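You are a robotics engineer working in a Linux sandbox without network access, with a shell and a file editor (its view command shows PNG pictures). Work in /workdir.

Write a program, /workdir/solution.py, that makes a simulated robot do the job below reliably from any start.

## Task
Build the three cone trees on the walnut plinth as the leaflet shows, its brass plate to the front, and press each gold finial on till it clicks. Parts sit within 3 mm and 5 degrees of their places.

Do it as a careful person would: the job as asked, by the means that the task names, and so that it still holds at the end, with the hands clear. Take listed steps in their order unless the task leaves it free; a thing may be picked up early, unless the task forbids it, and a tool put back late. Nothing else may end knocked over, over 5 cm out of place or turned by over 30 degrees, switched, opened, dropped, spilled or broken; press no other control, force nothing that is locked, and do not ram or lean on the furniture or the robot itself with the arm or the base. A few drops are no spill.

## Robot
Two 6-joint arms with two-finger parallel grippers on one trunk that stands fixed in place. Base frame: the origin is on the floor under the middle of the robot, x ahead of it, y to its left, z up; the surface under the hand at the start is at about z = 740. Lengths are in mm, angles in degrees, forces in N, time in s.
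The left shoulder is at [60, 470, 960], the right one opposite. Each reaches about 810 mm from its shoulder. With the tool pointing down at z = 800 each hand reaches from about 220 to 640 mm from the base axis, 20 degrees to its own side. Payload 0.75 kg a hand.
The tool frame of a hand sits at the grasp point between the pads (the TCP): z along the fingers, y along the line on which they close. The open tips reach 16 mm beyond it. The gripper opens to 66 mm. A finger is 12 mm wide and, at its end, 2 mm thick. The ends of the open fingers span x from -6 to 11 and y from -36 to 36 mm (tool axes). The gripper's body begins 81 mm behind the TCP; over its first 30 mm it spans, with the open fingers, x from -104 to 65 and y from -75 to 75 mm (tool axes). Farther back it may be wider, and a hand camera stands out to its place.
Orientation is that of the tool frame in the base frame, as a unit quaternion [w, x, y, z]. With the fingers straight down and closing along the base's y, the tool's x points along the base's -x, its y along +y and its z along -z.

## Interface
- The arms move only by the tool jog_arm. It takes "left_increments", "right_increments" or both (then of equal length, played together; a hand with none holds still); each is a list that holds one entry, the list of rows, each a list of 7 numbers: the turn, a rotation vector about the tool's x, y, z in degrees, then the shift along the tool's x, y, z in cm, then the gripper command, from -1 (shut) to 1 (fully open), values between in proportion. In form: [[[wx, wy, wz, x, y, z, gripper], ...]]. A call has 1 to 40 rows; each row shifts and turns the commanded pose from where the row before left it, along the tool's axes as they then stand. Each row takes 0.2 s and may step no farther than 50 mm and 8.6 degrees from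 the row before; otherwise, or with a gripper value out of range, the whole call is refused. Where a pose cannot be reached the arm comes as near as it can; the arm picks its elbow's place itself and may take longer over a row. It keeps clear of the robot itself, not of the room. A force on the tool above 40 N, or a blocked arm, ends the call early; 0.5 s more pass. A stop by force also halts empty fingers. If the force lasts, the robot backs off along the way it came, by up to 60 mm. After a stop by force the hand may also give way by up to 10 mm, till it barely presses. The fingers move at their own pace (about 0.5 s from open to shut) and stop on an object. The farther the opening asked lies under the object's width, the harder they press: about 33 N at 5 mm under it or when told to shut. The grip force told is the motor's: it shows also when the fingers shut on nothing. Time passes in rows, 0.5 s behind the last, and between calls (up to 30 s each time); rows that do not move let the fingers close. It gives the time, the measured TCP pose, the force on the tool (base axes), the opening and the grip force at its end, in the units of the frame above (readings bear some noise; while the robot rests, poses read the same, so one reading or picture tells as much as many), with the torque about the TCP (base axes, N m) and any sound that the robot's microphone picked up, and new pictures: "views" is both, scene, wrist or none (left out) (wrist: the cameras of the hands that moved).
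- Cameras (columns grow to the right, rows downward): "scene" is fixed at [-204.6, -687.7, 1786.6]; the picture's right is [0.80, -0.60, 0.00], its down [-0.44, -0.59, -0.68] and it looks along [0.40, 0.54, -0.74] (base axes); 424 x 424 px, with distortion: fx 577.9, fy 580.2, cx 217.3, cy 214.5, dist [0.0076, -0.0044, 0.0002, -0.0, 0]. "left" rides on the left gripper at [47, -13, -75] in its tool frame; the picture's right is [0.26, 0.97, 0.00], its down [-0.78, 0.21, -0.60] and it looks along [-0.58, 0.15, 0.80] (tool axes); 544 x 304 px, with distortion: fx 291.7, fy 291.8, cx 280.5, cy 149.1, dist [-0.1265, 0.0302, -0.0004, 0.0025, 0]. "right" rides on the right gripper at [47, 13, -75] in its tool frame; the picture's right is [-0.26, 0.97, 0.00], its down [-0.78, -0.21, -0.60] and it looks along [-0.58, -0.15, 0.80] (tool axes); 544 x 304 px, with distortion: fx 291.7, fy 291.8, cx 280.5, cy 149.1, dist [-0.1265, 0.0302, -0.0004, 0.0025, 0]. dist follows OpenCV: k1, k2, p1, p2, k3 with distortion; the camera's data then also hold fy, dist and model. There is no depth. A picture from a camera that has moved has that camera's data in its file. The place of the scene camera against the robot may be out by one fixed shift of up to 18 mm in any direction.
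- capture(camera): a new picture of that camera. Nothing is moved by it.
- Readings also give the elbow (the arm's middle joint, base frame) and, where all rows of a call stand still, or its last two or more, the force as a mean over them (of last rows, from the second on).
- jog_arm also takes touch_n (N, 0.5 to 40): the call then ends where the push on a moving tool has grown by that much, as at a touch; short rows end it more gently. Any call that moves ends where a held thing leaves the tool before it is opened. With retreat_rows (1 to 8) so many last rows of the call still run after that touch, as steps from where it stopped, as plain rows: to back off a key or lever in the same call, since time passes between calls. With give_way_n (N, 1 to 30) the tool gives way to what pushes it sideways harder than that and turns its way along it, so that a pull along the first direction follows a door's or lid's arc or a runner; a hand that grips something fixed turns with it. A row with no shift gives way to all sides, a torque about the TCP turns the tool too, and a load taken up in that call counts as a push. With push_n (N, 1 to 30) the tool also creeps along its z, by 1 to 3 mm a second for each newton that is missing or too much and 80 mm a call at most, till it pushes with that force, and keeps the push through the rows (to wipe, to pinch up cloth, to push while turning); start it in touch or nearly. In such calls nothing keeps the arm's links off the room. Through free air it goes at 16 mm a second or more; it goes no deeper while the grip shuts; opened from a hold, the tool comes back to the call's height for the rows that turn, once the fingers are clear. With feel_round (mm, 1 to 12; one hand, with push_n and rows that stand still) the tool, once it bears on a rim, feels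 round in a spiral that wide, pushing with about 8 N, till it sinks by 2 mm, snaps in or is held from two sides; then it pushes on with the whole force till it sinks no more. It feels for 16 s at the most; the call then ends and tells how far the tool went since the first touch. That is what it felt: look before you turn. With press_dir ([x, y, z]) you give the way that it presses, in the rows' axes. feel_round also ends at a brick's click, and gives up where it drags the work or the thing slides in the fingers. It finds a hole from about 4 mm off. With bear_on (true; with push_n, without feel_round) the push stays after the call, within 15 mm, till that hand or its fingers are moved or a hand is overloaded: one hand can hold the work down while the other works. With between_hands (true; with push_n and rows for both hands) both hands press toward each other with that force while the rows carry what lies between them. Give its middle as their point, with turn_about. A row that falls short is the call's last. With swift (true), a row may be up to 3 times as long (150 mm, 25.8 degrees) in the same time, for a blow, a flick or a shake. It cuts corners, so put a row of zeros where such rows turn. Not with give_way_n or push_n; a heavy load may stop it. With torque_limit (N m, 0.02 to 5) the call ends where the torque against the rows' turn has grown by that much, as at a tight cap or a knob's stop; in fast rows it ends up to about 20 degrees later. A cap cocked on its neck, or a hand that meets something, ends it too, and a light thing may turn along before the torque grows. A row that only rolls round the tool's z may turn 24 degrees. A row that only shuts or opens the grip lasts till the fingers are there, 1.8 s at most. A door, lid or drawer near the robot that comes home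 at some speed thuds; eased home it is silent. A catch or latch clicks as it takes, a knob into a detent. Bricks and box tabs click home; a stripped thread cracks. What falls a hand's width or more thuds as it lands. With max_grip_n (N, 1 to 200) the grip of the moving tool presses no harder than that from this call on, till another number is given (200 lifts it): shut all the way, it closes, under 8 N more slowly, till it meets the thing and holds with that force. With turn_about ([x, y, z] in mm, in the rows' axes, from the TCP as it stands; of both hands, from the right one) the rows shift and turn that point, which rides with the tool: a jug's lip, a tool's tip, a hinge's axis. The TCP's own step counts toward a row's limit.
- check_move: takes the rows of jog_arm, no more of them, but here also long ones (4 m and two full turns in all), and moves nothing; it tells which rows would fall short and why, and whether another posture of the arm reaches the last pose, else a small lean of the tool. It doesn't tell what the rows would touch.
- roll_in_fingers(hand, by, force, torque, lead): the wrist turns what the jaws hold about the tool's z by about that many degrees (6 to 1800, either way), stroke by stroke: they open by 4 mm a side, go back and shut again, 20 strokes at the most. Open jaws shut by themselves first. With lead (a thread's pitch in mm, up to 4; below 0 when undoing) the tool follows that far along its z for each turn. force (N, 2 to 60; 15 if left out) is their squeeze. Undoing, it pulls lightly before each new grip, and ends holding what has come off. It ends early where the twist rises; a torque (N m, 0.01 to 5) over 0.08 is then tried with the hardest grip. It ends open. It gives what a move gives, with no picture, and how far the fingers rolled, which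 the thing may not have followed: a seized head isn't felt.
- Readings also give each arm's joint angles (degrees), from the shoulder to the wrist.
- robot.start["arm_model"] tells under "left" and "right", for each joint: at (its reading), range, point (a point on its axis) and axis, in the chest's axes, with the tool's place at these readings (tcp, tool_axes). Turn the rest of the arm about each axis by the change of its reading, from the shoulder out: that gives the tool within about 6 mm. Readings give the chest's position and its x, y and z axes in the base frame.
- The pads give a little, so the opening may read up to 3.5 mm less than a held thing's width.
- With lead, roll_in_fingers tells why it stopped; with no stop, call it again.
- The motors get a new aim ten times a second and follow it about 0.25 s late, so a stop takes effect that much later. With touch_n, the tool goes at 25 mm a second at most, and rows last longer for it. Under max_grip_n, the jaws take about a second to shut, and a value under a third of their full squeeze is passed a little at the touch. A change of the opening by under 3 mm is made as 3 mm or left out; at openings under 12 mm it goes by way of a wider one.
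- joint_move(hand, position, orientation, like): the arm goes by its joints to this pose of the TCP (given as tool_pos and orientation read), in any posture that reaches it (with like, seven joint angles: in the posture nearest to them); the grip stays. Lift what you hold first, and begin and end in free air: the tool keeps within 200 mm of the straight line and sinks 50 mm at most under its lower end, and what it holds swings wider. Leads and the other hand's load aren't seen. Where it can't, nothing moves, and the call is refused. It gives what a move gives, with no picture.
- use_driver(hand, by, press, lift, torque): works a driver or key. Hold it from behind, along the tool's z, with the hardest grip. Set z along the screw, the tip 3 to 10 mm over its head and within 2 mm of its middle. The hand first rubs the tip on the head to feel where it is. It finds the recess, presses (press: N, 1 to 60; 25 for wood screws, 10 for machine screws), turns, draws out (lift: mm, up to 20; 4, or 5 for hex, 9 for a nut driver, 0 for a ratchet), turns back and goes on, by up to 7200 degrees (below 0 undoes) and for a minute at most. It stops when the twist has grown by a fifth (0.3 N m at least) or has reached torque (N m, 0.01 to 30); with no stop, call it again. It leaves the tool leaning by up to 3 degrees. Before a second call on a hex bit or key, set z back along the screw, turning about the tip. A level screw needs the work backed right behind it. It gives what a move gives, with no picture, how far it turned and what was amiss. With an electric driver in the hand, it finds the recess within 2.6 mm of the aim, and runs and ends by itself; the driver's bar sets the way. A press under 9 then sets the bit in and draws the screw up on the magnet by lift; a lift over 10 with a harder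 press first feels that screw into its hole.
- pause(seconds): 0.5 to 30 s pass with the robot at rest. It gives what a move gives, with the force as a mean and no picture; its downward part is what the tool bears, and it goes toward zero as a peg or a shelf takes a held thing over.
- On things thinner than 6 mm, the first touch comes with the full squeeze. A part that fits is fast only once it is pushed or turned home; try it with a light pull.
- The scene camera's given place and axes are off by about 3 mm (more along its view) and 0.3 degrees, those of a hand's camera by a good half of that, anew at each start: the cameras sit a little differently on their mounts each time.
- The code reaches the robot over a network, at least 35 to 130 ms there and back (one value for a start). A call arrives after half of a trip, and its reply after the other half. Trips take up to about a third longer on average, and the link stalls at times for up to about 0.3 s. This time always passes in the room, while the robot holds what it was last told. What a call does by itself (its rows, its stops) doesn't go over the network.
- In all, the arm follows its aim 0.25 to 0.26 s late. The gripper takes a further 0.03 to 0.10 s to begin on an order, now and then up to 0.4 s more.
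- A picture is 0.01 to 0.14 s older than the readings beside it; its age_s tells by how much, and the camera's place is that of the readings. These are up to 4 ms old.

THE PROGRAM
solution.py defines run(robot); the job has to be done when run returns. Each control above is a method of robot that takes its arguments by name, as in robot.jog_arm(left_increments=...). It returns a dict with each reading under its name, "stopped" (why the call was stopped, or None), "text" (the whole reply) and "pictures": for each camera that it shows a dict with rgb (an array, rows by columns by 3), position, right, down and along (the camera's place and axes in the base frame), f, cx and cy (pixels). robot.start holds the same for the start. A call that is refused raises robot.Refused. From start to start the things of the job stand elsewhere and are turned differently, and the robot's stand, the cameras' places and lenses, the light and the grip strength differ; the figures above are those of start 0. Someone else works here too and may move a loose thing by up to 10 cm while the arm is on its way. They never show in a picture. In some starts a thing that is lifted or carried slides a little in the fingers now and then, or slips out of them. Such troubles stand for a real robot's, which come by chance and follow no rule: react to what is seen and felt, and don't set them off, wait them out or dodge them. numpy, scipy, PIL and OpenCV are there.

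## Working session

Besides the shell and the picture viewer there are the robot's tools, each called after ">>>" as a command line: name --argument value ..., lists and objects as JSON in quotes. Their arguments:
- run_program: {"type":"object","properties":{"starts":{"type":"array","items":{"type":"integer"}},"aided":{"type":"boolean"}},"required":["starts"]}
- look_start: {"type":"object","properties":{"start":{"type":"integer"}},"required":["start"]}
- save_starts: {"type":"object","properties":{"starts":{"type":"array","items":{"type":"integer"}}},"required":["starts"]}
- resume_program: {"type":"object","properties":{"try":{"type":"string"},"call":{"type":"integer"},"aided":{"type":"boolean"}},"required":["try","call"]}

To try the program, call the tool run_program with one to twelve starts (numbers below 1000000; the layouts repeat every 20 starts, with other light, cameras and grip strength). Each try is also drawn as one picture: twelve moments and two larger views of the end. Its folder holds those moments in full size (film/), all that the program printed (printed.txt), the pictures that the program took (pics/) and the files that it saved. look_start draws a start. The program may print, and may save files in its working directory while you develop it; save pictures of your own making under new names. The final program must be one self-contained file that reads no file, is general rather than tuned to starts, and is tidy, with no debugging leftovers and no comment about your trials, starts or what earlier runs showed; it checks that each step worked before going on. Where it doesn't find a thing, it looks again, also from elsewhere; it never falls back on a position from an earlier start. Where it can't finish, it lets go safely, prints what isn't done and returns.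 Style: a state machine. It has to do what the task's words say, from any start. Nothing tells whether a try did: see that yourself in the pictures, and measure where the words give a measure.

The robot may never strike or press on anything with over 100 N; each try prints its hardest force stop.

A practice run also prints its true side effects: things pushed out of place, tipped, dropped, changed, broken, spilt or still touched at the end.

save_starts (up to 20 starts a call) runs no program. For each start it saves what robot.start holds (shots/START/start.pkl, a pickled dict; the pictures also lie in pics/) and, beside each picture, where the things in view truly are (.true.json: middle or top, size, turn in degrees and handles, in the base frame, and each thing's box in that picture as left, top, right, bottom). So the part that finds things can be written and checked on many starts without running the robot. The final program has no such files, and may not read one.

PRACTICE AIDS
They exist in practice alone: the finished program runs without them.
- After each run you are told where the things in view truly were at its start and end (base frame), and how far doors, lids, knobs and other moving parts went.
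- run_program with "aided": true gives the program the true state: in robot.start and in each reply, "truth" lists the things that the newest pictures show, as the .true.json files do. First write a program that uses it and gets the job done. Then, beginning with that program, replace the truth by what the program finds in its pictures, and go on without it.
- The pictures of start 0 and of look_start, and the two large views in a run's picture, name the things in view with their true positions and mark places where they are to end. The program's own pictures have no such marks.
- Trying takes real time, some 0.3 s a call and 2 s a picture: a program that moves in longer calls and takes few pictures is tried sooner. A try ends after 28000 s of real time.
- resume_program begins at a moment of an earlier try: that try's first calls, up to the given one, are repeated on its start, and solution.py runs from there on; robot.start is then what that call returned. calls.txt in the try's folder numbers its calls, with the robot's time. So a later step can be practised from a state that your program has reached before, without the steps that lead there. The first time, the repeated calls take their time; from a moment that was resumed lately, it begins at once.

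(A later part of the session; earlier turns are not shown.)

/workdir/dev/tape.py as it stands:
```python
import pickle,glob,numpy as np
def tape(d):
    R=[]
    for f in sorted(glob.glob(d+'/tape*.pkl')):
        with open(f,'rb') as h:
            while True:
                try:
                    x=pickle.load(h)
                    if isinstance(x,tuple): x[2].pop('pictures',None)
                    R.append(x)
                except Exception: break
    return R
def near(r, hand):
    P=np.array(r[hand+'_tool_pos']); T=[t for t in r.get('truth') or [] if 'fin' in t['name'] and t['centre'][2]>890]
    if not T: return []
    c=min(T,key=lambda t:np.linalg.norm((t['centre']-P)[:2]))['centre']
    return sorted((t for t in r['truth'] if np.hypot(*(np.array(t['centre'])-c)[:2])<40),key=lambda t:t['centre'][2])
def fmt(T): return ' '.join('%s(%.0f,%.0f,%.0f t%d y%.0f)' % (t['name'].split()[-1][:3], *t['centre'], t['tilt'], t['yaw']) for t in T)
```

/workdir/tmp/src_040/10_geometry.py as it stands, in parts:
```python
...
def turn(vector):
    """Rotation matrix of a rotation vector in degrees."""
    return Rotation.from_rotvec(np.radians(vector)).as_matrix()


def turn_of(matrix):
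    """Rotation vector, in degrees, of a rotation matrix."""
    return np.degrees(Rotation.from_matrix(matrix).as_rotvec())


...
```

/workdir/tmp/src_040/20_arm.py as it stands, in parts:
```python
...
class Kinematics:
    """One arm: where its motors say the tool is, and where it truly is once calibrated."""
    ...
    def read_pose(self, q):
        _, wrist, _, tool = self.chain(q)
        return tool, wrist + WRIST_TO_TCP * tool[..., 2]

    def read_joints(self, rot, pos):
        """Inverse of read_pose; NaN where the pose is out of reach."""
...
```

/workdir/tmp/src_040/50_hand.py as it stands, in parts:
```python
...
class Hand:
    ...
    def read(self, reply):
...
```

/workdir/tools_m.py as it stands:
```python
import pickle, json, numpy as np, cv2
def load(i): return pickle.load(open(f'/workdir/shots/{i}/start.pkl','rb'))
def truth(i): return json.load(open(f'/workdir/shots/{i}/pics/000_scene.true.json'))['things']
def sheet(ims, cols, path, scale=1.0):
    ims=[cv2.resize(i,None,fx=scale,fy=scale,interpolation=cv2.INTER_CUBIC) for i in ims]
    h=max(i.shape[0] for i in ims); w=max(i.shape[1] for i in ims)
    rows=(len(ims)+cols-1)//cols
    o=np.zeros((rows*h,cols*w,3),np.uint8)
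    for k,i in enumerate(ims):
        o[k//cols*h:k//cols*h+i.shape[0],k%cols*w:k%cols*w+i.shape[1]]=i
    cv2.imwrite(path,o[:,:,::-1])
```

```bash
cd /workdir && for d in 034_start100 036_start100 037_start100 043_start101 024_start50 024_start56; do echo "### $d"; grep -B9 -A2 "!!.*limit at 40" runs/$d/log.txt | sed -e 's/ \+/ /g' | cut -c1-175; done
```

```text
### 034_start100
 SEE 2 326 [('rod', [356.0, -5.0, 848.0], 1, -118.0), ('finial', [358.0, -3.0, 949.0], 1, 54.0)]
 push 4 z 955.8 [-0.2 0.4 -0.4] [ 0. -0.7 9.7] 66.0
 SEE 4 328 [('rod', [357.0, -5.0, 847.0], 2, -118.0), ('finial', [359.0, -3.0, 948.0], 2, 54.0)]
 push 6 z 955.2 [ 0.1 0.6 -0.6] [-1. -3. 10.2] 66.0
 !! 330 None ['heard: snap']
 SEE 6 331 [('rod', [357.0, -6.0, 847.0], 2, -124.0), ('finial', [360.0, -5.0, 947.0], 2, 50.0)]
 push 14 z 954.6 [-1.2 0.2 -0.1] [ 3. 2.8 17.7] 66.0
 push 18 z 954.5 [-1.3 0.2 -0.1] [-2.9 -5.1 15.2] 66.0
 push 22 z 954.5 [-2.1 -0.2 -0. ] [ 2.4 4.5 23.5] 66.0
 !! 337 stopped in row 31 (right hand): the force on the tool passed its limit at 40 N (the readings are from after the stop); the commanded pose is now the measured one []
 TROUBLE 337 the right arm stopped early: stopped in row 31 (right hand): the force on the tool passed its limit at 40 N (the readings are from after the stop); the commanded 
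[337 t672 c53] recover
### 036_start100
 SEE 15.0 313 [('rod', [350.0, -8.0, 847.0], 3, -150.0), ('finial', [346.0, -6.0, 947.0], 3, -4.0)]
 push 18.0 z 951.4 [-5.1 2.2 -0.1] [ 5.2 8.6 24.8] 66.0
 SEE 18.0 315 [('rod', [350.0, -8.0, 847.0], 3, -150.0), ('finial', [346.0, -6.0, 947.0], 3, -4.0)]
 push 21.0 z 951.5 [-5.6 2. 0.1] [ 2.4 6. 22.2] 66.0
 SEE 21.0 317 [('rod', [350.0, -8.0, 847.0], 3, -149.0), ('finial', [346.0, -7.0, 947.0], 3, -4.0)]
 push 24.0 z 951.4 [-5.7 1.8 -0.1] [ 4.8 8.2 31.4] 66.0
 SEE 24.0 319 [('rod', [350.0, -8.0, 847.0], 3, -149.0), ('finial', [346.0, -7.0, 947.0], 3, -4.0)]
 push 27.0 z 951.4 [-6.2 1.2 0. ] [ 3.1 6.5 32.7] 66.0
 SEE 27.0 321 [('rod', [350.0, -8.0, 847.0], 3, -149.0), ('finial', [345.0, -7.0, 947.0], 3, -4.0)]
 !! 322 stopped in row 1 (right hand): the force on the tool passed its limit at 40 N (the readings are from after the stop); the commanded pose is now the measured one []
 TROUBLE 322 the right arm stopped early: stopped in row 1 (right hand): the force on the tool passed its limit at 40 N (the readings are from after the stop); the commanded p
[322 t476 c47] recover
### 037_start100
 == left press finial [350.6 96.8 912.6] tilt 1 -> 2 None lean 1 q [ 51.5 25.7 78.1 2.9 75.5 -38.5]
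[882 t981 c79] press
 go right 1 [ -5.8 -26.2 114.2 2.8 92.4 -6.4] miss [-1. -2.8 -1.5]
 go left 1 [ 51.4 25. 77.7 2. 77.5 -38.3] miss [ 0.3 2.4 -7. ]
 fit press d [ 0.7 -1. 0.8] foot [351.2 95.9 913.4] tilt 0.9 sup 0.61 T[434.0, -368.0, 757.0] 90
 go right 1 [ 35.5 22.5 113.3 103.2 52.8 -135.3] miss [ 0.8 -1.2 -6.8]
 SEE toolx [-0. 1. -0.] hole [350.5 96.6 774.4]
 SEE 0 892 [('rod', [353.0, 95.0, 838.0], 0, -67.0), ('finial', [353.0, 95.0, 929.0], 0, -110.0)]
 push 2 z 932.0 [-1.3 -1.2 1.6] [-0.2 0.5 5.7] 65.5
 !! 894 stopped in row 4 (left hand): the force on the tool passed its limit at 40 N (the readings are from after the stop); the commanded pose is now the measured one ['heard
 TROUBLE 894 the left arm stopped early: stopped in row 4 (left hand): the force on the tool passed its limit at 40 N (the readings are from after the stop); the commanded pos
[894 t1004 c79] recover
### 043_start101
 go right 1 [ 56.1 38.2 56.1 -11. 76.4 49.3] miss [-0.5 0.6 0.5]
 fit press d [ 0. -0.6 0.3] foot [412.3 -6. 914.8] tilt 1.9 sup 0.69 T[483.0, -479.0, 757.0] 90
BEAR [-0.2 1. 0. ] [412.7 -4.8 931.8]
 push 2 z 935.0 [0.9 0.4 3.2] [0.5 0.8 7.7] 66.1
 T spo(404,-6,791 t0 y30) dis(404,-6,818 t0 y-109) rod(404,-6,837 t1 y-64) con(404,-6,861 t0 y111) col(404,-6,863 t0 y-35)
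PULSE 0 6 False [0.4 0.3]
 push 6.0 z 934.8 [ 1.2 -0.9 3.1] [-1.1 -1.1 5.7] 66.1
 T spo(404,-6,791 t0 y30) dis(404,-6,818 t0 y-109) rod(404,-6,838 t1 y-64) con(404,-7,861 t0 y111) col(404,-7,863 t0 y-35)
PULSE 1 6 False [1.5 0.6]
 !! 301 stopped in row 5 (right hand): the force on the tool passed its limit at 40 N (the readings are from after the stop); the commanded pose is now the measured one []
 TROUBLE 301 the right arm stopped early: stopped in row 5 (right hand): the force on the tool passed its limit at 40 N (the readings are from after the stop); the commanded p
 T spo(403,-6,791 t0 y30) dis(403,-6,818 t0 y-108) rod(403,-5,837 t1 y-65) con(403,-5,861 t0 y111) col(403,-5,863 t0 y-34)
### 024_start50
 push 15.0 z 951.2 [-1.1 -0.2 0.1] [ 4.1 -3.9 22. ] 14.9
 push 16.5 z 950.7 [-1.3 0.9 -0.5] [ 1.8 -1.6 24.7] 14.9
 push 18.0 z 950.6 [-1.5 0.7 -0.1] [ 7.4 -6.7 29.4] 14.9
 push 19.5 z 950.5 [-1.7 0.1 -0.1] [ 5.6 -6.5 28.9] 14.9
 push 21.0 z 950.3 [-1.4 0.3 -0.2] [ 3.5 -4.8 27.9] 15.2
 push 22.5 z 950.3 [-1.5 0.8 0. ] [ 1.5 -1.7 30.1] 15.2
 push 24.0 z 950.3 [-1.5 0.8 -0. ] [ 5.8 -5.6 32.5] 15.2
 push 25.5 z 949.9 [-1.3 1.1 -0.4] [ 1.3 -1.8 33.7] 15.8
 push 27.0 z 949.9 [-1.4 1.2 -0. ] [ 5.3 -3.9 35.4] 15.8
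 !! 1343 stopped in row 1 (left hand): the force on the tool passed its limit at 40 N (the readings are from after the stop); the commanded pose is now the measured one []
 TROUBLE 1343 the left arm stopped early: stopped in row 1 (left hand): the force on the tool passed its limit at 40 N (the readings are from after the stop); the commanded po
[1343 t2024 c109] recover
### 024_start56
 push 12.0 z 940.3 [ 2.6 -1.5 -0. ] [-4.1 -7.6 15.3] 13.0
 push 13.5 z 940.0 [ 0.7 -1.3 -0.2] [-3.4 -5.3 17.6] 13.0
 push 15.0 z 940.1 [ 1.3 -0.4 0. ] [ 5.2 4.9 24.8] 13.0
 push 16.5 z 940.0 [ 1.7 -0.4 -0. ] [ 3.3 2. 23.9] 13.0
 push 18.0 z 940.1 [ 1.5 -1.1 0.1] [ 1.4 -0.1 24.9] 13.0
 push 19.5 z 940.1 [ 1.5 -1.1 -0. ] [ 4.7 6.1 28.7] 13.0
 push 21.0 z 939.8 [ 1. -1.8 -0.3] [-1. -0.4 28.4] 13.0
 push 22.5 z 939.8 [ 0.9 -1.9 0. ] [ 8. 8.8 35.4] 13.0
 push 24.0 z 939.8 [ 1.1 -1.8 0. ] [ 2. 1.7 33.6] 13.0
 !! 1865 stopped in row 1 (right hand): the force on the tool passed its limit at 40 N (the readings are from after the stop); the commanded pose is now the measured one []
 TROUBLE 1865 the right arm stopped early: stopped in row 1 (right hand): the force on the tool passed its limit at 40 N (the readings are from after the stop); the commanded 
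[1865 t2636 c135] recover
```

```bash
cd /workdir && for s in 101 111 114; do echo "#### $s"; grep -h -B2 "RAMP plain" runs/044_start$s/log.txt | grep -v "^--" | cut -c1-330; grep -h "RAMP\|STEP\|SEE\|!!" runs/044_start$s/log.txt | sed -e 's/ \+/ /g' -e 's/wall.*//' | cut -c1-150 | head -24; done; grep -h "HELD" -A2 runs/046_start{100,104,208,210}/log.txt | grep push | head -30 | cut -c1-90
```

```text
#### 101
      sink 200 True 897:(1.0 0.0 0.4) 894:(0.9 0.7 0.9)
      sink 200 True 
RAMP plain lean 10 q [35.2 14.6 99.6 -0.1 60.1 21.1] at [2.2 0.7 1.1] 21.8
      sink 236 True 917:(0.4 1.0 1.0) 914:(0.9 -0.6 1.4)
      sink 236 True 
RAMP plain lean 54 q [ 67.8  47.1  56.7 -52.2  84.1  99.8] at [-2.4 -0.4  0.5] 21.8
RAMP plain lean 10 q [35.2 14.6 99.6 -0.1 60.1 21.1] at [2.2 0.7 1.1] 21.8
 STEP 2.0 [2.4 0.1 0.6] [0.7 1.9 7.9] 21.8 26.3 
 STEP 4.0 [ 2.2 0.4 -0.1] [ 5.4 4.5 13.1] 21.8 25.6 
 STEP 6.0 [ 1.4 -0.7 -0.7] [ 3.6 3.1 13.2] 21.8 25.9 
 STEP 8.0 [ 0. -0.8 -2.1] [ 0.7 0. 13.5] 21.3 26.1 
 !! 205 None ['heard: snap']
 STEP 10.0 [-0.1 -1. -2.8] [ 2. 0.2 16. ] 21.3 25.8 heard: snap 
 SEE [('rod', [405.0, -215.0, 828.0], 0)]
RAMP plain lean 54 q [ 67.8 47.1 56.7 -52.2 84.1 99.8] at [-2.4 -0.4 0.5] 21.8
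 STEP 2.0 [ 0. -1.3 -0.1] [-3.6 -5.4 9.2] 21.8 25.8 
 STEP 4.0 [-3.5 0.1 -4. ] [-1.8 -2.7 11.5] 21.6 25.8 
 SEE [('rod', [402.0, -5.0, 838.0], 0), ('finial', [402.0, -5.0, 929.0], 0)]
 SEE [('rod', [402.0, -5.0, 838.0], 0), ('finial', [402.0, -5.0, 929.0], 0)]
RAMP wedge lean 54 q [ 68.4 46.6 56.1 -51.6 85. 99.2] at [-0.1 -0.1 0.3] 21.0
 STEP 2.0 [ 0.1 -0.8 -0.2] [-2.1 -4.5 9.5] 21.0 25.2 
 STEP 4.0 [-2.1 0.3 -3.7] [ 0.5 0.5 12.8] 21.0 25.5 
 STEP 6.0 [ -7.3 1.3 -10.3] [ 1.7 4.5 15.3] 21.3 26.0 
 SEE [('rod', [399.0, -4.0, 838.0], 2), ('finial', [396.0, -2.0, 927.0], 2)]
 !! 252 None ['heard: thud']
 SEE [('rod', [402.0, -5.0, 838.0], 0), ('finial', [402.0, -5.0, 929.0], 0)]
RAMP wedge lean 55 q [ 69. 46.8 56.1 -52.4 85.6 99.6] at [-0.2 0.3 2.2] 16.2
 STEP 2.0 [-3.9 -0.4 -7. ] [-1.9 -2.2 2.2] 16.2 0.0 
 SEE [('rod', [404.0, -6.0, 838.0], 2), ('finial', [406.0, -7.0, 929.0], 2)]
#### 111
      sink 179 True 894:(0.6 1.4 0.2)
      sink 179 True 
RAMP plain lean 10 q [56.6 33.1 69.6  0.2 67.1 11.9] at [-0.3 -0.3  1.2] 21.3
      sink 216 True 934:(0.3 1.3 1.7)
      sink 216 True 
RAMP plain lean 35 q [61.7 34.6 65.4  0.4 45.6  5.4] at [-0.1  0.5  1.1] 21.3
RAMP plain lean 10 q [56.6 33.1 69.6 0.2 67.1 11.9] at [-0.3 -0.3 1.2] 21.3
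 STEP 2.0 [-0.5 -0.7 0.8] [-6.4 -8. 4.4] 21.3 33.4 
 STEP 4.0 [-0.9 -1.4 0.7] [-4.4 -6.9 5.3] 21.3 32.6 
 STEP 6.0 [-1.2 -1.8 0.5] [ -6.3 -10.1 8.3] 21.3 33.4 
 STEP 8.0 [-1.1 -1.2 0.5] [ 1.2 1.8 13. ] 21.1 33.1 
 STEP 10.0 [-1.8 -1.2 0.6] [-1.2 -2.1 13. ] 21.1 32.4 
 STEP 12.0 [-1.5 -1.5 0.5] [ 0.4 0.4 15. ] 21.1 32.6 
 STEP 14.0 [-1.5 -2. 0. ] [ 3.9 4.1 18.7] 21.1 32.9 
 !! 187 None ['heard: snap']
 STEP 16.0 [-3.3 -2.2 -1.1] [ 2.9 5.4 21.4] 21.1 32.9 heard: snap 
 SEE [('rod', [354.0, -16.0, 827.0], 1)]
RAMP plain lean 35 q [61.7 34.6 65.4 0.4 45.6 5.4] at [-0.1 0.5 1.1] 21.3
 STEP 2.0 [-1. -0.8 -0.7] [-3.8 -6.8 3. ] 21.3 32.9 
 STEP 4.0 [-1. -0.5 -0.8] [3.1 5.1 9.7] 21.3 32.4 
 STEP 6.0 [-0.9 -0.2 -1. ] [ 3.3 7.3 12.5] 21.3 32.5 
 STEP 8.0 [-1.7 -2.4 -1.5] [-1.9 -3.2 13. ] 21.1 33.4 
 STEP 10.0 [-1.7 -2.3 -1.5] [ 5.4 10. 17.7] 21.1 33.6 
 !! 222 None ['heard: snap']
 STEP 12.0 [-3. -3.2 -2.4] [ 5.8 8.9 19.7] 21.1 33.5 heard: snap 
 SEE [('rod', [354.0, 88.0, 848.0], 1)]
 SEE [('rod', [356.0, 194.0, 838.0], 0), ('finial', [356.0, 194.0, 929.0], 0)]
RAMP wedge lean 70 q [ 77.3 55.7 48. -72.8 46.3 91.9] at [-0.6 0.2 1.5] 16.1
 STEP 2.0 [-1.9 -1.4 -7.1] [1.2 0.8 2.5] 16.1 0.1 
 SEE [('rod', [357.0, 195.0, 838.0], 2), ('finial', [360.0, 198.0, 929.0], 2)]
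#### 114
      sink 196 True 935:(-0.0 0.2 0.8)
      sink 197 True 934:(1.8 -0.3 0.6)
RAMP plain lean 18 q [56.8 27.4 73.2  0.6 61.5 -2.9] at [ 1.8 -0.3  0.6] 21.8
      sink 295 True 896:(0.0 -1.0 -0.9)
      sink 296 True 893:(0.4 0.7 1.1)
RAMP plain lean 11 q [50.  18.3 94.1  0.7 57.3 -4.2] at [0.4 0.7 0.8] 21.4
RAMP plain lean 18 q [56.8 27.4 73.2 0.6 61.5 -2.9] at [ 1.8 -0.3 0.6] 21.8
 STEP 2.0 [ 1.6 -0.4 0.5] [-3.4 -5.2 6.7] 21.8 29.9 
 STEP 4.0 [ 1.3 -0.9 0.6] [ 1. 1.3 10.9] 21.8 30.4 
 STEP 6.0 [ 1. -1.4 0.5] [-3.3 -4.6 10.3] 21.8 30.2 
 STEP 8.0 [ 0.2 -2.4 0.3] [-1. -3.8 12.6] 21.8 29.6 
 STEP 10.0 [ 0.4 -2.2 0.3] [ 3.1 5. 17.1] 21.8 29.8 
 STEP 12.0 [-0.9 -4.5 -2.4] [-2.2 -3.5 9.1] 21.4 29.8 
 STEP 14.0 [-1.5 -5.4 -5.8] [ 3.3 3. 19.5] 21.1 29.5 
 SEE [('rod', [354.0, -13.0, 848.0], 2), ('finial', [355.0, -16.0, 949.0], 2)]
 SEE [('rod', [355.0, -11.0, 848.0], 1), ('finial', [355.0, -13.0, 949.0], 1)]
RAMP wedge lean 18 q [57. 26.1 72.6 0.3 63.4 -2.8] at [0.7 0. 3. ] 18.3
 STEP 2.0 [0. 0.4 2.7] [2.4 4.4 7.1] 18.3 8.0 
 STEP 4.0 [0.2 0.4 2.6] [ 2.6 3.9 10.1] 18.3 7.9 
 STEP 6.0 [-0.3 -0.4 0.5] [ 3.5 6.9 15. ] 19.1 11.3 
 STEP 8.0 [-0.3 -0.5 0.3] [ 2.7 5.6 16. ] 18.7 11.9 
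 STEP 10.0 [-0.7 -1.2 -0.6] [ 2.7 4.1 16.9] 19.1 12.6 
 !! 218 stopped in row 2 (right hand): the held thing left the tool; the commanded pose is now the measured one []
RAMP plain lean 11 q [50. 18.3 94.1 0.7 57.3 -4.2] at [0.4 0.7 0.8] 21.4
 STEP 2.0 [0.5 0.8 0.3] [0.2 0.8 7.3] 21.4 29.7 
 STEP 4.0 [-0.1 -0.1 -0.2] [-1.3 -1.1 10.5] 21.4 29.7 
 STEP 6.0 [ 0.1 0.2 -0.5] [ 4. 5.8 16.4] 21.1 29.3 
 STEP 8.0 [-0. -0.6 -1.2] [ 3.7 4. 16.6] 21.1 29.6 
 STEP 10.0 [-0.5 -0.6 -1.2] [-1.1 -0.3 17.5] 21.1 29.8 
 !! 302 None ['heard: snap']
      push 2 z 906.2 [-3.5 -0.2  0.7] [-6.3 -7.   5.3] 21.1
      push 2 z 904.8 [-0.7  4.  -0.7] [ 4.5  7.7 11.1] 21.1
      push 2 z 904.8 [-1.  -1.7 -0.7] [-5.6 -8.1  4.8] 21.1
      push 2 z 904.8 [ 2.   3.3 -0.8] [ 5.8  5.6 10.5] 21.1
      push 2 z 904.8 [ 3.7  1.5 -0.8] [4.7 3.6 9.6] 21.1
      push 2 z 904.6 [-3.3  2.4 -1. ] [-0.6  2.3 10. ] 21.1
      push 2 z 904.8 [-1.2 -1.8 -0.8] [-3.9 -6.8  6.1] 21.1
      push 2 z 945.5 [2.5 0.8 0.2] [ 6.7  8.5 11.4] 21.8
      push 2 z 945.2 [-2.9 -0.8 -0.1] [ -8.2 -11.3   4.3] 21.8
      push 2 z 945.1 [ 2.4 -4.2 -0.3] [ -6.  -11.1   3.4] 21.8
      push 2 z 945.3 [ 2.3 -3.7 -0. ] [ -9.6 -12.6   3. ] 21.8
      push 2 z 945.2 [-2.  -1.5 -0.1] [ -8.4 -11.8   2.8] 21.8
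      push 2 z 944.8 [ 3.2 -0.4 -0.5] [ 9.7 12.1 13.9] 21.6
      push 2 z 944.7 [-1.3 -0.4 -0.6] [-2.4 -2.3  7.5] 21.6
      push 2 z 946.1 [-2.3 -1.7  0.6] [ -5.4 -12.1   0.1] 21.4
      push 2 z 944.2 [-2.9  3.7 -1.3] [ 5.6 10.9 11.7] 21.3
      push 2 z 944.2 [-5.8 -0.1 -1.3] [-8.  -9.5  3.1] 21.2
      push 2 z 944.3 [-4.7  1.3 -1.2] [ -6.6 -10.3   3.4] 21.2
      push 2 z 943.9 [-1.6  3.6 -1.6] [ 5.6 10.2 12.3] 21.2
      push 2 z 943.9 [-3.8  2.2 -1.6] [ 2.6  5.9 10.9] 21.2
      push 2 z 943.8 [-1.  -1.  -1.7] [-2.  -5.7  6.1] 21.2
      push 2 z 945.2 [-0.5  1.1 -0.2] [-0.4 -0.9  7.4] 21.6
      push 2 z 945.5 [ 1.6 -3.9  0.2] [-3.8 -9.4  4. ] 21.6
      push 2 z 945.3 [-0.9  2.5 -0. ] [ 7.1 11.3 13.7] 21.6
      push 2 z 945.3 [ 2.4  0.2 -0.1] [ 5.4  6.8 10.8] 21.6
      push 2 z 945.2 [-0.2  2.5 -0.1] [ 7.  11.5 12.3] 21.6
      push 2 z 945.2 [ 0.1  2.5 -0.1] [ 5.3  9.8 11.4] 21.6
      push 2 z 945.2 [-0.3 -1.2 -0.1] [ -8.1 -12.    3. ] 21.6
```

```bash
cd /workdir && cat src/20_arm.py | sed -n 1,93p; cat dev/lib.py | head -20
```

```text
# ----------------------------------------------------------------------------- the arms

UPPER_ARM = np.array([59.55, 0.0, 300.0])
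UPPER_BEND = np.degrees(np.arctan2(UPPER_ARM[0], UPPER_ARM[2]))
FOREARM = 300.0
WRIST_TO_TCP = 199.7
JOINT_LOW = np.array([-150.0, -95.0, 14.0, -115.0, 16.0, -168.0])
JOINT_HIGH = np.array([150.0, 66.0, 160.0, 115.0, 118.0, 168.0])
JOINT_LEVERS = np.array([9.0, 9.0, 7.0, 3.5, 4.0, 2.5])
# What a calibration holds: joint offsets, shift and tilt of the shoulder, turn and shift of
# the camera on its mount, and the sag of the wrist under the gripper's weight.
CAL_START = np.array([0.0] * 17 + [0.3])
CAL_SPREAD = np.array([1, .5, .5, 3, 2, 3, 5, 5, 8, .3, .3, .15, .15, .15, 1.3, 1.3, 1.3, .15])


class Kinematics:
    """One arm: where its motors say the tool is, and where it truly is once calibrated."""

    def __init__(self, side):
        self.side = side
        self.shoulder = np.array([60.0, -470.0 * side, 960.0])
        self.cal = CAL_START.copy()
        self.mount = None

    def chain(self, q):
        """Elbow, wrist, forearm frame and tool rotation for joint angles."""
        s = self.side
        upper = about(2, s * q[..., 0]) @ about(1, q[..., 1])
        elbow = self.shoulder + upper @ UPPER_ARM
        fore = upper @ about(1, q[..., 2]) @ about(2, s * q[..., 3])
        tool = fore @ about(1, q[..., 4]) @ about(2, s * q[..., 5])
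        return elbow, elbow + FOREARM * fore[..., 2], fore, tool

    def read_pose(self, q):
        _, wrist, _, tool = self.chain(q)
        return tool, wrist + WRIST_TO_TCP * tool[..., 2]

    def read_joints(self, rot, pos):
        """Inverse of read_pose; NaN where the pose is out of reach."""
        w = pos - WRIST_TO_TCP * rot[..., 2] - self.shoulder
        d, a, b = np.linalg.norm(w, axis=-1), np.linalg.norm(UPPER_ARM), FOREARM
        azimuth = np.degrees(np.arctan2(w[..., 1], w[..., 0]))
        slope = np.degrees(np.arctan2(np.hypot(w[..., 0], w[..., 1]), w[..., 2]))
        with np.errstate(invalid="ignore"):
            upper = slope - np.degrees(np.arccos((a * a + d * d - b * b) / (2 * a * d)))
            fore = slope + np.degrees(np.arccos((b * b + d * d - a * a) / (2 * b * d)))
        upper = upper - UPPER_BEND
        m = np.swapaxes(about(2, azimuth) @ about(1, fore), -1, -2) @ rot
        roll = np.degrees(np.arctan2(m[..., 1, 2], m[..., 0, 2]))
        pitch = np.degrees(np.arccos(np.clip(m[..., 2, 2], -1, 1)))
        spin = np.degrees(np.arctan2(m[..., 2, 1], -m[..., 2, 0]))
        s = self.side
        return np.stack([s * azimuth, upper, fore - upper, s * roll, pitch, s * spin], -1)

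    def joint_errors(self, q, cal):
        _, _, fore, tool = self.chain(q)
        moment = np.cross(tool @ np.array([-0.16, 0.0, 0.72]), -UP)
        axes = np.stack([self.side * fore[..., 2], fore[..., 1], self.side * tool[..., 2]], -2)
        sag = cal[17] * (axes @ moment[..., None])[..., 0]
        return cal[:6] + np.concatenate([np.zeros_like(sag), sag], -1)

    def pose(self, q, cal=None):
        """True rotation and position of the tool."""
        cal = self.cal if cal is None else cal
        rot, pos = self.read_pose(q + self.joint_errors(q, cal))
        tilt = about(0, cal[9]) @ about(1, cal[10])
        return tilt @ rot, (pos - self.shoulder) @ tilt.T + self.shoulder + cal[6:9]

    def joints(self, rot, pos):
        """Inverse of pose; NaN where the pose is out of reach or near a joint's limit."""
        tilt = about(0, self.cal[9]) @ about(1, self.cal[10])
        pos = (pos - self.shoulder - self.cal[6:9]) @ tilt + self.shoulder
        q = self.read_joints(tilt.T @ rot, pos)
        q = q - self.joint_errors(q - self.cal[:6], self.cal)
        allowed = ((q > JOINT_LOW) & (q < JOINT_HIGH)).all(-1)
        return np.where(allowed[..., None], q, np.nan)

    def lens(self, cal=None):
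        """True rotation and position of the camera in the tool's axes."""
        cal = self.cal if cal is None else cal
        return self.mount[0] @ turn(cal[11:14]), self.mount[1] + cal[14:17]

    def camera(self, q, cal=None):
        """True rotation and position of the camera."""
        (rot, pos), (lens_rot, lens_pos) = self.pose(q, cal), self.lens(cal)
        return rot @ lens_rot, pos + rot @ lens_pos

    def joints_of(self, view):
        """The joint angles at which a picture was taken, from its camera's given place."""
        rot = view.rot @ self.mount[0].T
        return self.read_joints(rot, view.eye - rot @ self.mount[1])
import pickle,glob,sys,time
sys.path.insert(0,'/workdir'); sys.path.insert(0,'/workdir/dev')
for f in sorted(glob.glob('/workdir/src/*.py')): exec(compile(open(f).read(),f,'exec'))
from tools_m import sheet
np.set_printoptions(precision=2,suppress=True,linewidth=170)
STARTS=(21,23,27,28,29,33,35,38)
def survey(st): return pickle.load(open(f'/workdir/runs/017_start{st}/out.pkl','rb'))
def truths(L):
    T=[]
    for h,r in L:
        for t in r['truth']:
            if not any(t['name']==u['name'] and np.linalg.norm(np.subtract(t['centre'],u['centre']))<5 for u in T): T.append(t)
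    return T
def crop(V,P,half,pts,out=460,gain=True,cols=None):
    c=V.project(np.array(P,float)); s=V.focal[0]/((np.array(P)-V.eye)@V.rot)[2]; w=half*s; z=out/(2*w)
    M=np.array([[z,0,out/2-z*c[0]],[0,z,out/2-z*c[1]]]); im=cv2.warpAffine(V.rgb,M,(out,out),flags=cv2.INTER_CUBIC)
    if gain: im=np.clip((im/max(np.percentile(im,97),1))**.8*235,0,255).astype('u1')
    for k,p in enumerate(V.project(pts) if len(pts) else []):
        u=M@[*p,1]
        if abs(u).max()<5000: cv2.circle(im,(int(u[0]*8),int(u[1]*8)),8,(0,255,255) if cols is None else cols[k],-1,cv2.LINE_AA,3)
```

```bash
cd /workdir && cat > dev/stiff.py <<'EOF'
exec(open('/workdir/dev/lib.py').read())
from tape import tape
def told(r,h):
    w,x,y,z=r[h+'_orientation']; return Rotation.from_quat([x,y,z,w]).as_matrix(), np.array(r[h+'_tool_pos'],float)
def tau(kin,q,r,h):
    R,P=kin.read_pose(q+0.01*np.vstack([np.zeros(6),np.eye(6)]))
    Jv=(P[1:]-P[0])/1000/np.radians(.01); Jw=turn_of(R[1:]@R[0].T)/.01
    return Jv@r[h+'_force']+Jw@r[h+'_torque']
D=[]
for d in sorted(glob.glob('/workdir/runs/046_*')+glob.glob('/workdir/runs/044_*')):
    R=tape(d); prev={}
    for x in R[1:]:
        n,k,r=x
        if n!='jog_arm': continue
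        h='left' if 'left_increments' in k else 'right'; kin=Kinematics(1 if h=='right' else -1)
        p=prev.get(h); prev[h]=r
        if p is None or r['stopped'] or p['stopped']: continue
        (R0,P0),(R1,P1)=told(p,h),told(r,h)
        Rc,Pc=R0,P0
        for row in k[h+'_increments'][0]:
            Pc=Pc+Rc@np.array(row[3:6])*10; Rc=Rc@turn(np.array(row[:3]))
        if np.linalg.norm(P1-P0)>8 or np.linalg.norm(Pc-P0)>45 or np.linalg.norm(p[h+'_force'][2])>8 or r[h+'_force'][2]<9: continue
        q0,q1,qc=kin.read_joints(R0,P0),kin.read_joints(R1,P1),kin.read_joints(Rc,Pc)
        D.append((qc-q1,tau(kin,q1,r,h)-tau(kin,q0,p,h),q1-q0,np.full(6,int(d.split('start')[1]))))
D=np.array(D); D=D[~np.isnan(D).any((1,2))]; print(len(D))
for j in range(6):
    x,y=np.radians(D[:,0,j]),D[:,1,j]; big=np.abs(x)>np.percentile(np.abs(x),70)
    print(j+1,'K %.1f'%((x*y)[big].sum()/(x*x)[big].sum()),'corr %.2f'%np.corrcoef(x,y)[0,1],'range deg %.1f'%np.degrees(np.abs(x).max()), [round((x*y)[m].sum()/(x*x)[m].sum()) for m in (big&(D[:,3,0]==s) for s in np.unique(D[:,3,0])) if m.sum()>5])
EOF
python3 dev/stiff.py; for s in 100 103 104 106 108 114 214; do echo $s $(grep "== .* press" runs/046_start$s/log.txt | cut -c1-130); grep "push 17" runs/046_start$s/log.txt | sed -e 's/[][]/ /g' | awk '{x+=$5;y+=$6;z+=$7;f+=$10;n++} END{print "   drift at 17:",x/n,y/n,z/n,"felt",f/n}'; done
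```

```text
358
1 K -82.1 corr -0.41 range deg 0.5 [-184, -11, -53, -83, -71, -77, -86]
2 K -225.4 corr -0.55 range deg 3.1 [-218, -304, -178, -239, -226, -276, -194, -231, -176, -221, -221, -242]
3 K -335.1 corr -0.69 range deg 1.9 [-333, -394, -264, -284, -361, -321, -366, -250, -317]
4 K -41.1 corr -0.60 range deg 1.7 [-63, -50, -68, -32, -33, -8, -11, -29]
5 K 65.0 corr 0.28 range deg 1.2 [-46, 0, 177, 53, 13, 162, -17, 175, -93, 220]
6 K -1.6 corr -0.17 range deg 1.1 [-2, 0, -2, -1, -3, 1, -2, 1, -4]
100 == right press finial [ 353.7 -112.9 892.7] tilt 1 -> 0 None lean 1 q [49.5 24.4 84. 1.4 71.5 48.8]
   drift at 17: -2.52143 0.242857 1.65 felt 21.3714
103 == left press finial [461.7 95. 914.6] tilt 0 -> 2 None lean 5 q [ 41.6 40.1 53.1 4.5 84.4 -50.4]
   drift at 17: -3.81538 0.238462 -0.484615 felt 18.7462
104 == left press finial [400.7 42.9 934. ] tilt 1 -> 1 None lean 4 q [ 51. 40.6 48.8 3.2 86.1 -57.3]
   drift at 17: 1.91429 3.72857 -0.785714 felt 18.4929
106 == right press finial [412.8 -4.7 934. ] tilt 2 -> 1 None lean 16 q [ 55.7 39.7 51.5 -10.1 78.3 36.5]
   drift at 17: -3.63077 0.0615385 -0.284615 felt 20.7538
108 == right press finial [ 352.6 -117.5 894.1] tilt 0 -> 0 None lean 0 q [ 51.2 24.3 84.1 -0.4 70.1 -31.9]
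   drift at 17: -3.56923 -4.79231 -0.0461538 felt 18.2231
114 == right press finial [356.4 -6.4 934.3] tilt 2 -> 1 None lean 6 q [58.7 40.1 49.5 -4.1 87.6 47.2]
   drift at 17: -4.13077 0.323077 -0.615385 felt 24.7923
214 == left press finial [356.5 99.2 914.7] tilt 0 -> 2 None lean 0 q [ 50.2 25.6 77.4 4.4 77.4 -62.3]
   drift at 17: -1.9 2.26154 -1.46154 felt 18.7923
```

```bash
cd /workdir && cat dev/pics.py; cat runs/040_start212/printed.txt | cut -c1-100; cat src/46_find.py
```

```text
import glob,json,numpy as np
from PIL import Image
def pic_files(run):
    caps=[int(l.split()[0]) for l in open(f'/workdir/runs/{run}/calls.txt') if 'capture' in l]
    fs=sorted((f for f in glob.glob(f'/workdir/runs/{run}/pics/*.png') if not f.split('/')[-1].startswith('000')),key=lambda f:int(f.split('/')[-1].split('_')[0]))
    return dict(zip(caps,fs)),len(caps),len(fs)
def get(run,n): return np.array(Image.open(pic_files(run)[0][n]).convert('RGB'))
trouble: the finial is no longer where it was
trouble: the finial is no longer where it was
trouble: the finial is no longer where it was
trouble: the finial is no longer where it was
trouble: the finial is no longer where it was
trouble: the finial is no longer where it was
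trouble: the finial is no longer where it was
trouble: the finial is no longer where it was
trouble: the finial is no longer where it was
trouble: the fingers missed the finial
trouble: the finial is no longer where it was
trouble: the finial is no longer where it was


# ----------------------------------------------------------------------------- finding parts

class Plan:
    """Top-down maps of a patch of the table, put together from several pictures."""

    CELL = 2.0

    def __init__(self, views, low, high):
        self.views = views
        xs, ys = (np.arange(a, b, self.CELL) for a, b in zip(low, high))
        self.grid = np.stack(np.meshgrid(xs, ys, [0.0], indexing="ij"), -1)[:, :, 0]
        self.levels = {}

    def level(self, height):
        """Mean edge directions, as doubled angles, on a level plane."""
        if height not in self.levels:
            coarse, size = self.grid[::4, ::4] + height * UP, self.grid.shape[1::-1]
            edges, weights = 0.0, 0.0
            cells = np.stack(np.meshgrid(np.arange(size[0]), np.arange(size[1])), -1).astype(np.float32) / 4
            for view in self.views:
                near = np.clip(400 / np.linalg.norm(coarse - view.eye, axis=-1), 0, 1.3) ** 3
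                seen = cv2.erode((view.sees(coarse) * near).astype(np.float32), np.ones((3, 3)))
                weight = cv2.remap(seen, cells, None, cv2.INTER_LINEAR)[..., None]
                uv = cv2.remap(view.project(coarse).astype(np.float32), cells, None, cv2.INTER_LINEAR)
                light = cv2.remap(view.light, uv, None, cv2.INTER_LINEAR)
                dx, dy = (cv2.Sobel(light, -1, i, 1 - i, scale=0.125) for i in (0, 1))
                xx, yy, xy = ((a * b).sum(2) for a, b in ((dx, dx), (dy, dy), (dx, dy)))
                floor = (0.12 * cv2.remap(view.level, uv, None, cv2.INTER_LINEAR)) ** 2 + 1e-9
                edges = edges + weight * np.dstack([xx - yy, 2 * xy]) / (xx + yy + floor)[..., None]
                weights = weights + weight
            self.levels[height] = edges / (weights + 0.5)
        return self.levels[height]

    def match(self, corners, height):
        """How well a closed, level outline about each cell lies on edges."""
        reach = int(np.abs(corners).max() / self.CELL) + 4
        kernel, total = np.zeros((2 * reach + 1, 2 * reach + 1, 2)), 0.0
        for a, b in zip(corners, np.roll(corners, -1, 0)):
            length, twice = np.linalg.norm(b - a), 2 * np.arctan2(*(b - a)[1::-1])
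            count = int(2 * length) + 1
            cells = np.rint((a + np.outer((np.arange(count) + 0.5) / count, b - a)) / self.CELL).astype(int) + reach
            np.add.at(kernel, (cells[:, 0], cells[:, 1]), -length / count * np.array([np.cos(twice), np.sin(twice)]))
            total += length
        kernel, edges = cv2.GaussianBlur(kernel, (0, 0), 0.5) / total, self.level(height)
        return sum(cv2.filter2D(edges[..., k], -1, kernel[..., k], borderType=cv2.BORDER_CONSTANT) for k in (0, 1))

    def best_turn(self, corners, height, angles):
        """For each cell the best match of an outline turned by one of the angles, and that angle."""
        best, turns = -np.inf, 0.0
        for angle in angles:
            scores = self.match(corners @ about(2, angle).T, height)
            best, turns = np.maximum(best, scores), np.where(scores > best, angle, turns)
        return best, turns

    def peaks(self, scores, count, apart=10.0):
        size = 2 * int(apart / self.CELL) + 1
        tops = scores >= cv2.dilate(scores, np.ones((size, size)))
        order = np.argsort(-scores[tops])[:count]
        return [tuple(cell) for cell in np.argwhere(tops)[order]]


def rectangle(depth, width):
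    return np.array([[-1, -1, 0], [1, -1, 0], [1, 1, 0], [-1, 1, 0]]) * [depth / 2, width / 2, 0]


TABLE_TOP = 738.0
BOARD_TOP = 746.0
STANDING = (2.0, 2.0, 0.3, 0.3, 0.3, 0.0)
TILTED = (2.5, 2.5, 2.0, 3.5, 3.5, 0.0)
LYING = (1.5, 1.5, 0.5, 1.0, 1.0, 6.0)
TABLE_AREA = (180.0, -640.0), (780.0, 640.0)
LEAST_MATCH = {"spool": 0.42, "disc": 0.42, "cone": 0.4, "collar": 0.3, "finial": 0.3}
LEAST_SUPPORT = {"rod": 0.28, "spool": 0.38, "disc": 0.38, "cone": 0.4, "collar": 0.3, "finial": 0.38}


def nearest_views(views, point, count=6):
    return sorted((view for view in views if view.sees(point)), key=lambda view: np.linalg.norm(view.eye - point))[:count]


def gold(view, points, middle):
    """How golden (0 to 1) points look: gold has far less blue than what lies round the middle."""
    light = sample(view.light, view.project(np.vstack([middle + 26 * RING, points])))
    blue = light[:, 2] / (light.sum(1) + 0.003)
    return np.clip(1 - blue[len(RING):] / np.median(blue[:len(RING)]), 0, 1)


def finial_pose(standing, views):
    """A finial stands, unless its gold spike shows beside the ball."""
    ball = standing.at(BALL)
    axes = heading(np.arange(0, 360, 7.5))
    golden, counts = 0.0, 0.5
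    for view in views:
        spikes = ball + 14.5 * axes
        clear = view.sees(spikes) & (np.linalg.norm(np.cross(spikes - ball, unit(ball - view.eye)), axis=1) > 12.8)
        golden, counts = golden + clear * gold(view, spikes, ball), counts + clear
    if np.max(golden / counts) < 0.35:
        return standing
    axis = unit(np.maximum(golden / counts - 0.25, 0) ** 2 @ axes)
    return Pose(ball - BALL * axis, axis)


def fit_finial(standing, views, spread):
    """The pose of a finial whose ball is about where a standing one's would be, and its support."""
    standing, _ = fit_pose(BALL_SHAPE, standing, views, spread)
    if not views or np.mean([gold(view, standing.at(BALL) + 6 * RING, standing.at(BALL)) for view in views]) < 0.5:
        return standing, 0.0
    guess = finial_pose(standing, views)
    return fit_pose(FINIAL, guess, views, STANDING if guess.axis[2] > 0.5 else LYING, BALL)


def resting_pose(kind, spot, views, board):
    """The way that a part rests with its top over a spot, and how well the pictures bear it out."""
    shape, spot = kind.shape, spot * [1, 1, 0]
    local = (spot - board.middle) @ board.rot
    beyond = np.abs(local[:2]) - board.half[:2]
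    outward = board.rot[:, beyond.argmax()] * np.sign(local[beyond.argmax()])
    views = nearest_views(views, spot + (BOARD_TOP + shape.height / 2) * UP)
    if kind.role == "finial":
        return fit_finial(Pose(spot + (BOARD_TOP if beyond.max() < 0 else TABLE_TOP) * UP), views, STANDING)
    fits = []
    if beyond.max() < 3:
        fits.append(fit_pose(shape, Pose(spot + BOARD_TOP * UP), views, STANDING))
    if beyond.max() > shape.radius - 3:
        fits.append(fit_pose(shape, Pose(spot + TABLE_TOP * UP), views, STANDING))
    if 0 < beyond.max() < shape.radius + 12:
        axis = unit(UP + outward * 8 / (1.4 * shape.radius + 5))
        guess = Pose(spot + (BOARD_TOP - 2.5) * UP - shape.height * axis * [1, 1, 0], axis)
        fits.append(fit_pose(shape, guess, views, TILTED, shape.height))
    return max(fits, key=lambda fit: fit[1])


def ring_match(plan, kind, floor):
    return np.mean([plan.match(radius * RING, floor + height) for radius, height in kind.rings], 0)


def find_upright(plan, kind, board, known, wanted):
    """Up to so many further parts of a kind that stand (finials may lie) clear of the known ones."""
    scores = ring_match(plan, kind, BOARD_TOP)
    found = []
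    for cell in plan.peaks(scores, 14):
        spot = plan.grid[cell] + (BOARD_TOP + 10) * UP
        if len(found) == wanted or scores[cell] < LEAST_MATCH[kind.role]:
            break
        if any(thing.distance(spot) < min(kind.shape.radius - 6, 10) for thing in known + found):
            continue
        pose, support = resting_pose(kind, spot, plan.views, board)
        if support > LEAST_SUPPORT[kind.role]:
            found.append(Part(kind, pose))
    return found


def overlaps(part, things):
    return (gaps(part.surface(), things) < 1).mean() > 0.55 or gaps(part.middle(), things) < 1


def fallen_guesses(plan, kind):
    """Poses, upright or lying and at any level up to the plinth's, with their outlines' matches; the best first."""
    shape, guesses = kind.shape, []
    side = np.array([[z - shape.height / 2, r, 0] for r, z in shape.outline])
    angles = np.arange(0, 360 if kind.taper else 180, 600 / shape.height)
    if kind.role == "rod":
        angles = angles[np.abs(angles % 90 - 45) < 41]  # The edges of board and table look like rods.
    for floor in (BOARD_TOP - 3, BOARD_TOP + 12, PLINTH_TOP):
        if kind.rings:
            scores = ring_match(plan, kind, floor)
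            guesses += [(scores[cell], Pose(plan.grid[cell] + floor * UP)) for cell in plan.peaks(scores, 30)]
        if kind.role in ("rod", "spool", "cone"):
            level = kind.lying(floor * UP, 0).at(shape.height / 2)[2]
            scores, turns = plan.best_turn(np.vstack([side, side[::-1] * [1, -1, 1]]), level, angles)
            guesses += [(scores[cell], kind.lying(plan.grid[cell] + floor * UP, turns[cell]))
                        for cell in plan.peaks(scores, 30, 20)]
    return sorted(guesses, key=lambda guess: -guess[0])


def find_fallen(plan, kind, known):
    """A part of that kind wherever it has come to rest, in a list of one or none."""
    shape, middle, is_rod, fits = kind.shape, kind.shape.height / 2, kind.role == "rod", []
    spread = np.append([3, 3, 5], np.array([1, 1, 0.5]) * min(9, 300 / middle))
    guesses = (guess for match, guess in fallen_guesses(plan, kind)
               if match > 0.52 * is_rod and not overlaps(Part(kind, guess), known))
    for guess in itertools.islice(guesses, 16):
        views = nearest_views(plan.views, guess.at(middle))
        if kind.role == "finial":
            fits.append(fit_finial(guess, views, (2, 2, 4, 0, 0, 0)))
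            continue
        pose = fit_pose(shape, guess, views, spread, middle)[0]
        for pose in [pose] + [Pose(pose.at(shape.height), -pose.axis)] * is_rod:
            fits.append(fit_pose(shape, pose, views, spread / 2, middle))
    fits = sorted((fit for fit in fits if fit[1] > (0.3 if is_rod else 0.41)), key=lambda fit: -fit[1])
    return [part for part in (Part(kind, pose) for pose, _ in fits) if not overlaps(part, known)][:1]


def find_board(plan):
    """The board under the parts, by the three edges that the robot's stand cannot hide."""
    scores, angles = plan.best_turn(rectangle(380, 900)[[0, 1, 2, 3, 2, 1]], BOARD_TOP, np.arange(-6, 6.1, 0.5))
    cell = plan.peaks(scores, 1)[0]
    return Block(plan.grid[cell] + (BOARD_TOP - 4) * UP, (380, 900, 8), about(2, angles[cell]))


def find_plinth(plan, last):
    """The plinth's holes, by the outline of its top; it is turned about as it was last seen."""
    was = np.degrees(np.arctan2(last.rot[1, 0], last.rot[0, 0]))
    scores, angles = plan.best_turn(rectangle(90, 320), PLINTH_TOP, was + np.arange(-30, 30.1, 0.75))
    cell = plan.peaks(scores, 1)[0]
    if scores[cell] < 0.3:
        raise Trouble("the plinth was not found")
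    middle, across = PLINTH_FACE.height / 2, heading(angles[cell] + 90)
    guess = Pose(plan.grid[cell] + PLINTH_TOP * UP - middle * across, across)
    pose, _ = fit_pose(PLINTH_FACE, guess, plan.views, (1.2, 1.2, 0.2, 0, 0, 0.5), middle)
    return pose.at(middle) + np.outer([-1, 0, 1], HOLE_PITCH * pose.axis)


def find_rack(plan, plinth):
    """The rack in which the rods come."""
    scores, angles = plan.best_turn(rectangle(30, 200), BOARD_TOP + 25, np.arange(-20.0, 21))
    scores[plinth.distance(plan.grid + PLINTH_TOP * UP) < 15] = 0
    cell = plan.peaks(scores, 1)[0]
    if scores[cell] < 0.4:
        raise Trouble("the rack was not found")
    return Block(plan.grid[cell] + (BOARD_TOP + 12.5) * UP, (32, 202, 25), about(2, angles[cell]))


def find_rods(plan, rack, kinds):
    """Those of the rods that stand in the rack."""
    fits = []
    for offset in (-70, 0, 70):
        guess = Pose(rack.middle + offset * rack.rot[:, 1] - 12.5 * UP)
        views = nearest_views(plan.views, guess.at(135), 8)
        fits.append([fit_pose(kind.shape, guess, views, (2, 2, 0.2, 0.7, 0.7, 0)) for kind in kinds])
    orders = itertools.permutations(range(3), len(kinds))
    order = max(orders, key=lambda slots: sum(fits[s][i][1] for i, s in enumerate(slots)))
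    return [Part(kinds[i], fits[s][i][0]) for i, s in enumerate(order) if fits[s][i][1] > LEAST_SUPPORT["rod"]]


def find_leaflet(plan, rack):
    """The leaflet on its stand, which leans back behind the rack."""
    scores, angles = plan.best_turn(rectangle(0, 420), TABLE_TOP, np.arange(-25.0, 26))
    behind = plan.grid - rack.middle
    scores[(behind[..., 0] < 75) | (behind[..., 0] > 200) | (np.abs(behind[..., 1]) > 200)] = 0
    cell = plan.peaks(scores, 1)[0]
    rot = about(2, angles[cell]) @ about(1, 22)
    return Block(plan.grid[cell] + TABLE_TOP * UP + rot @ [48, 0, 160], (100, 520, 360), rot)
```

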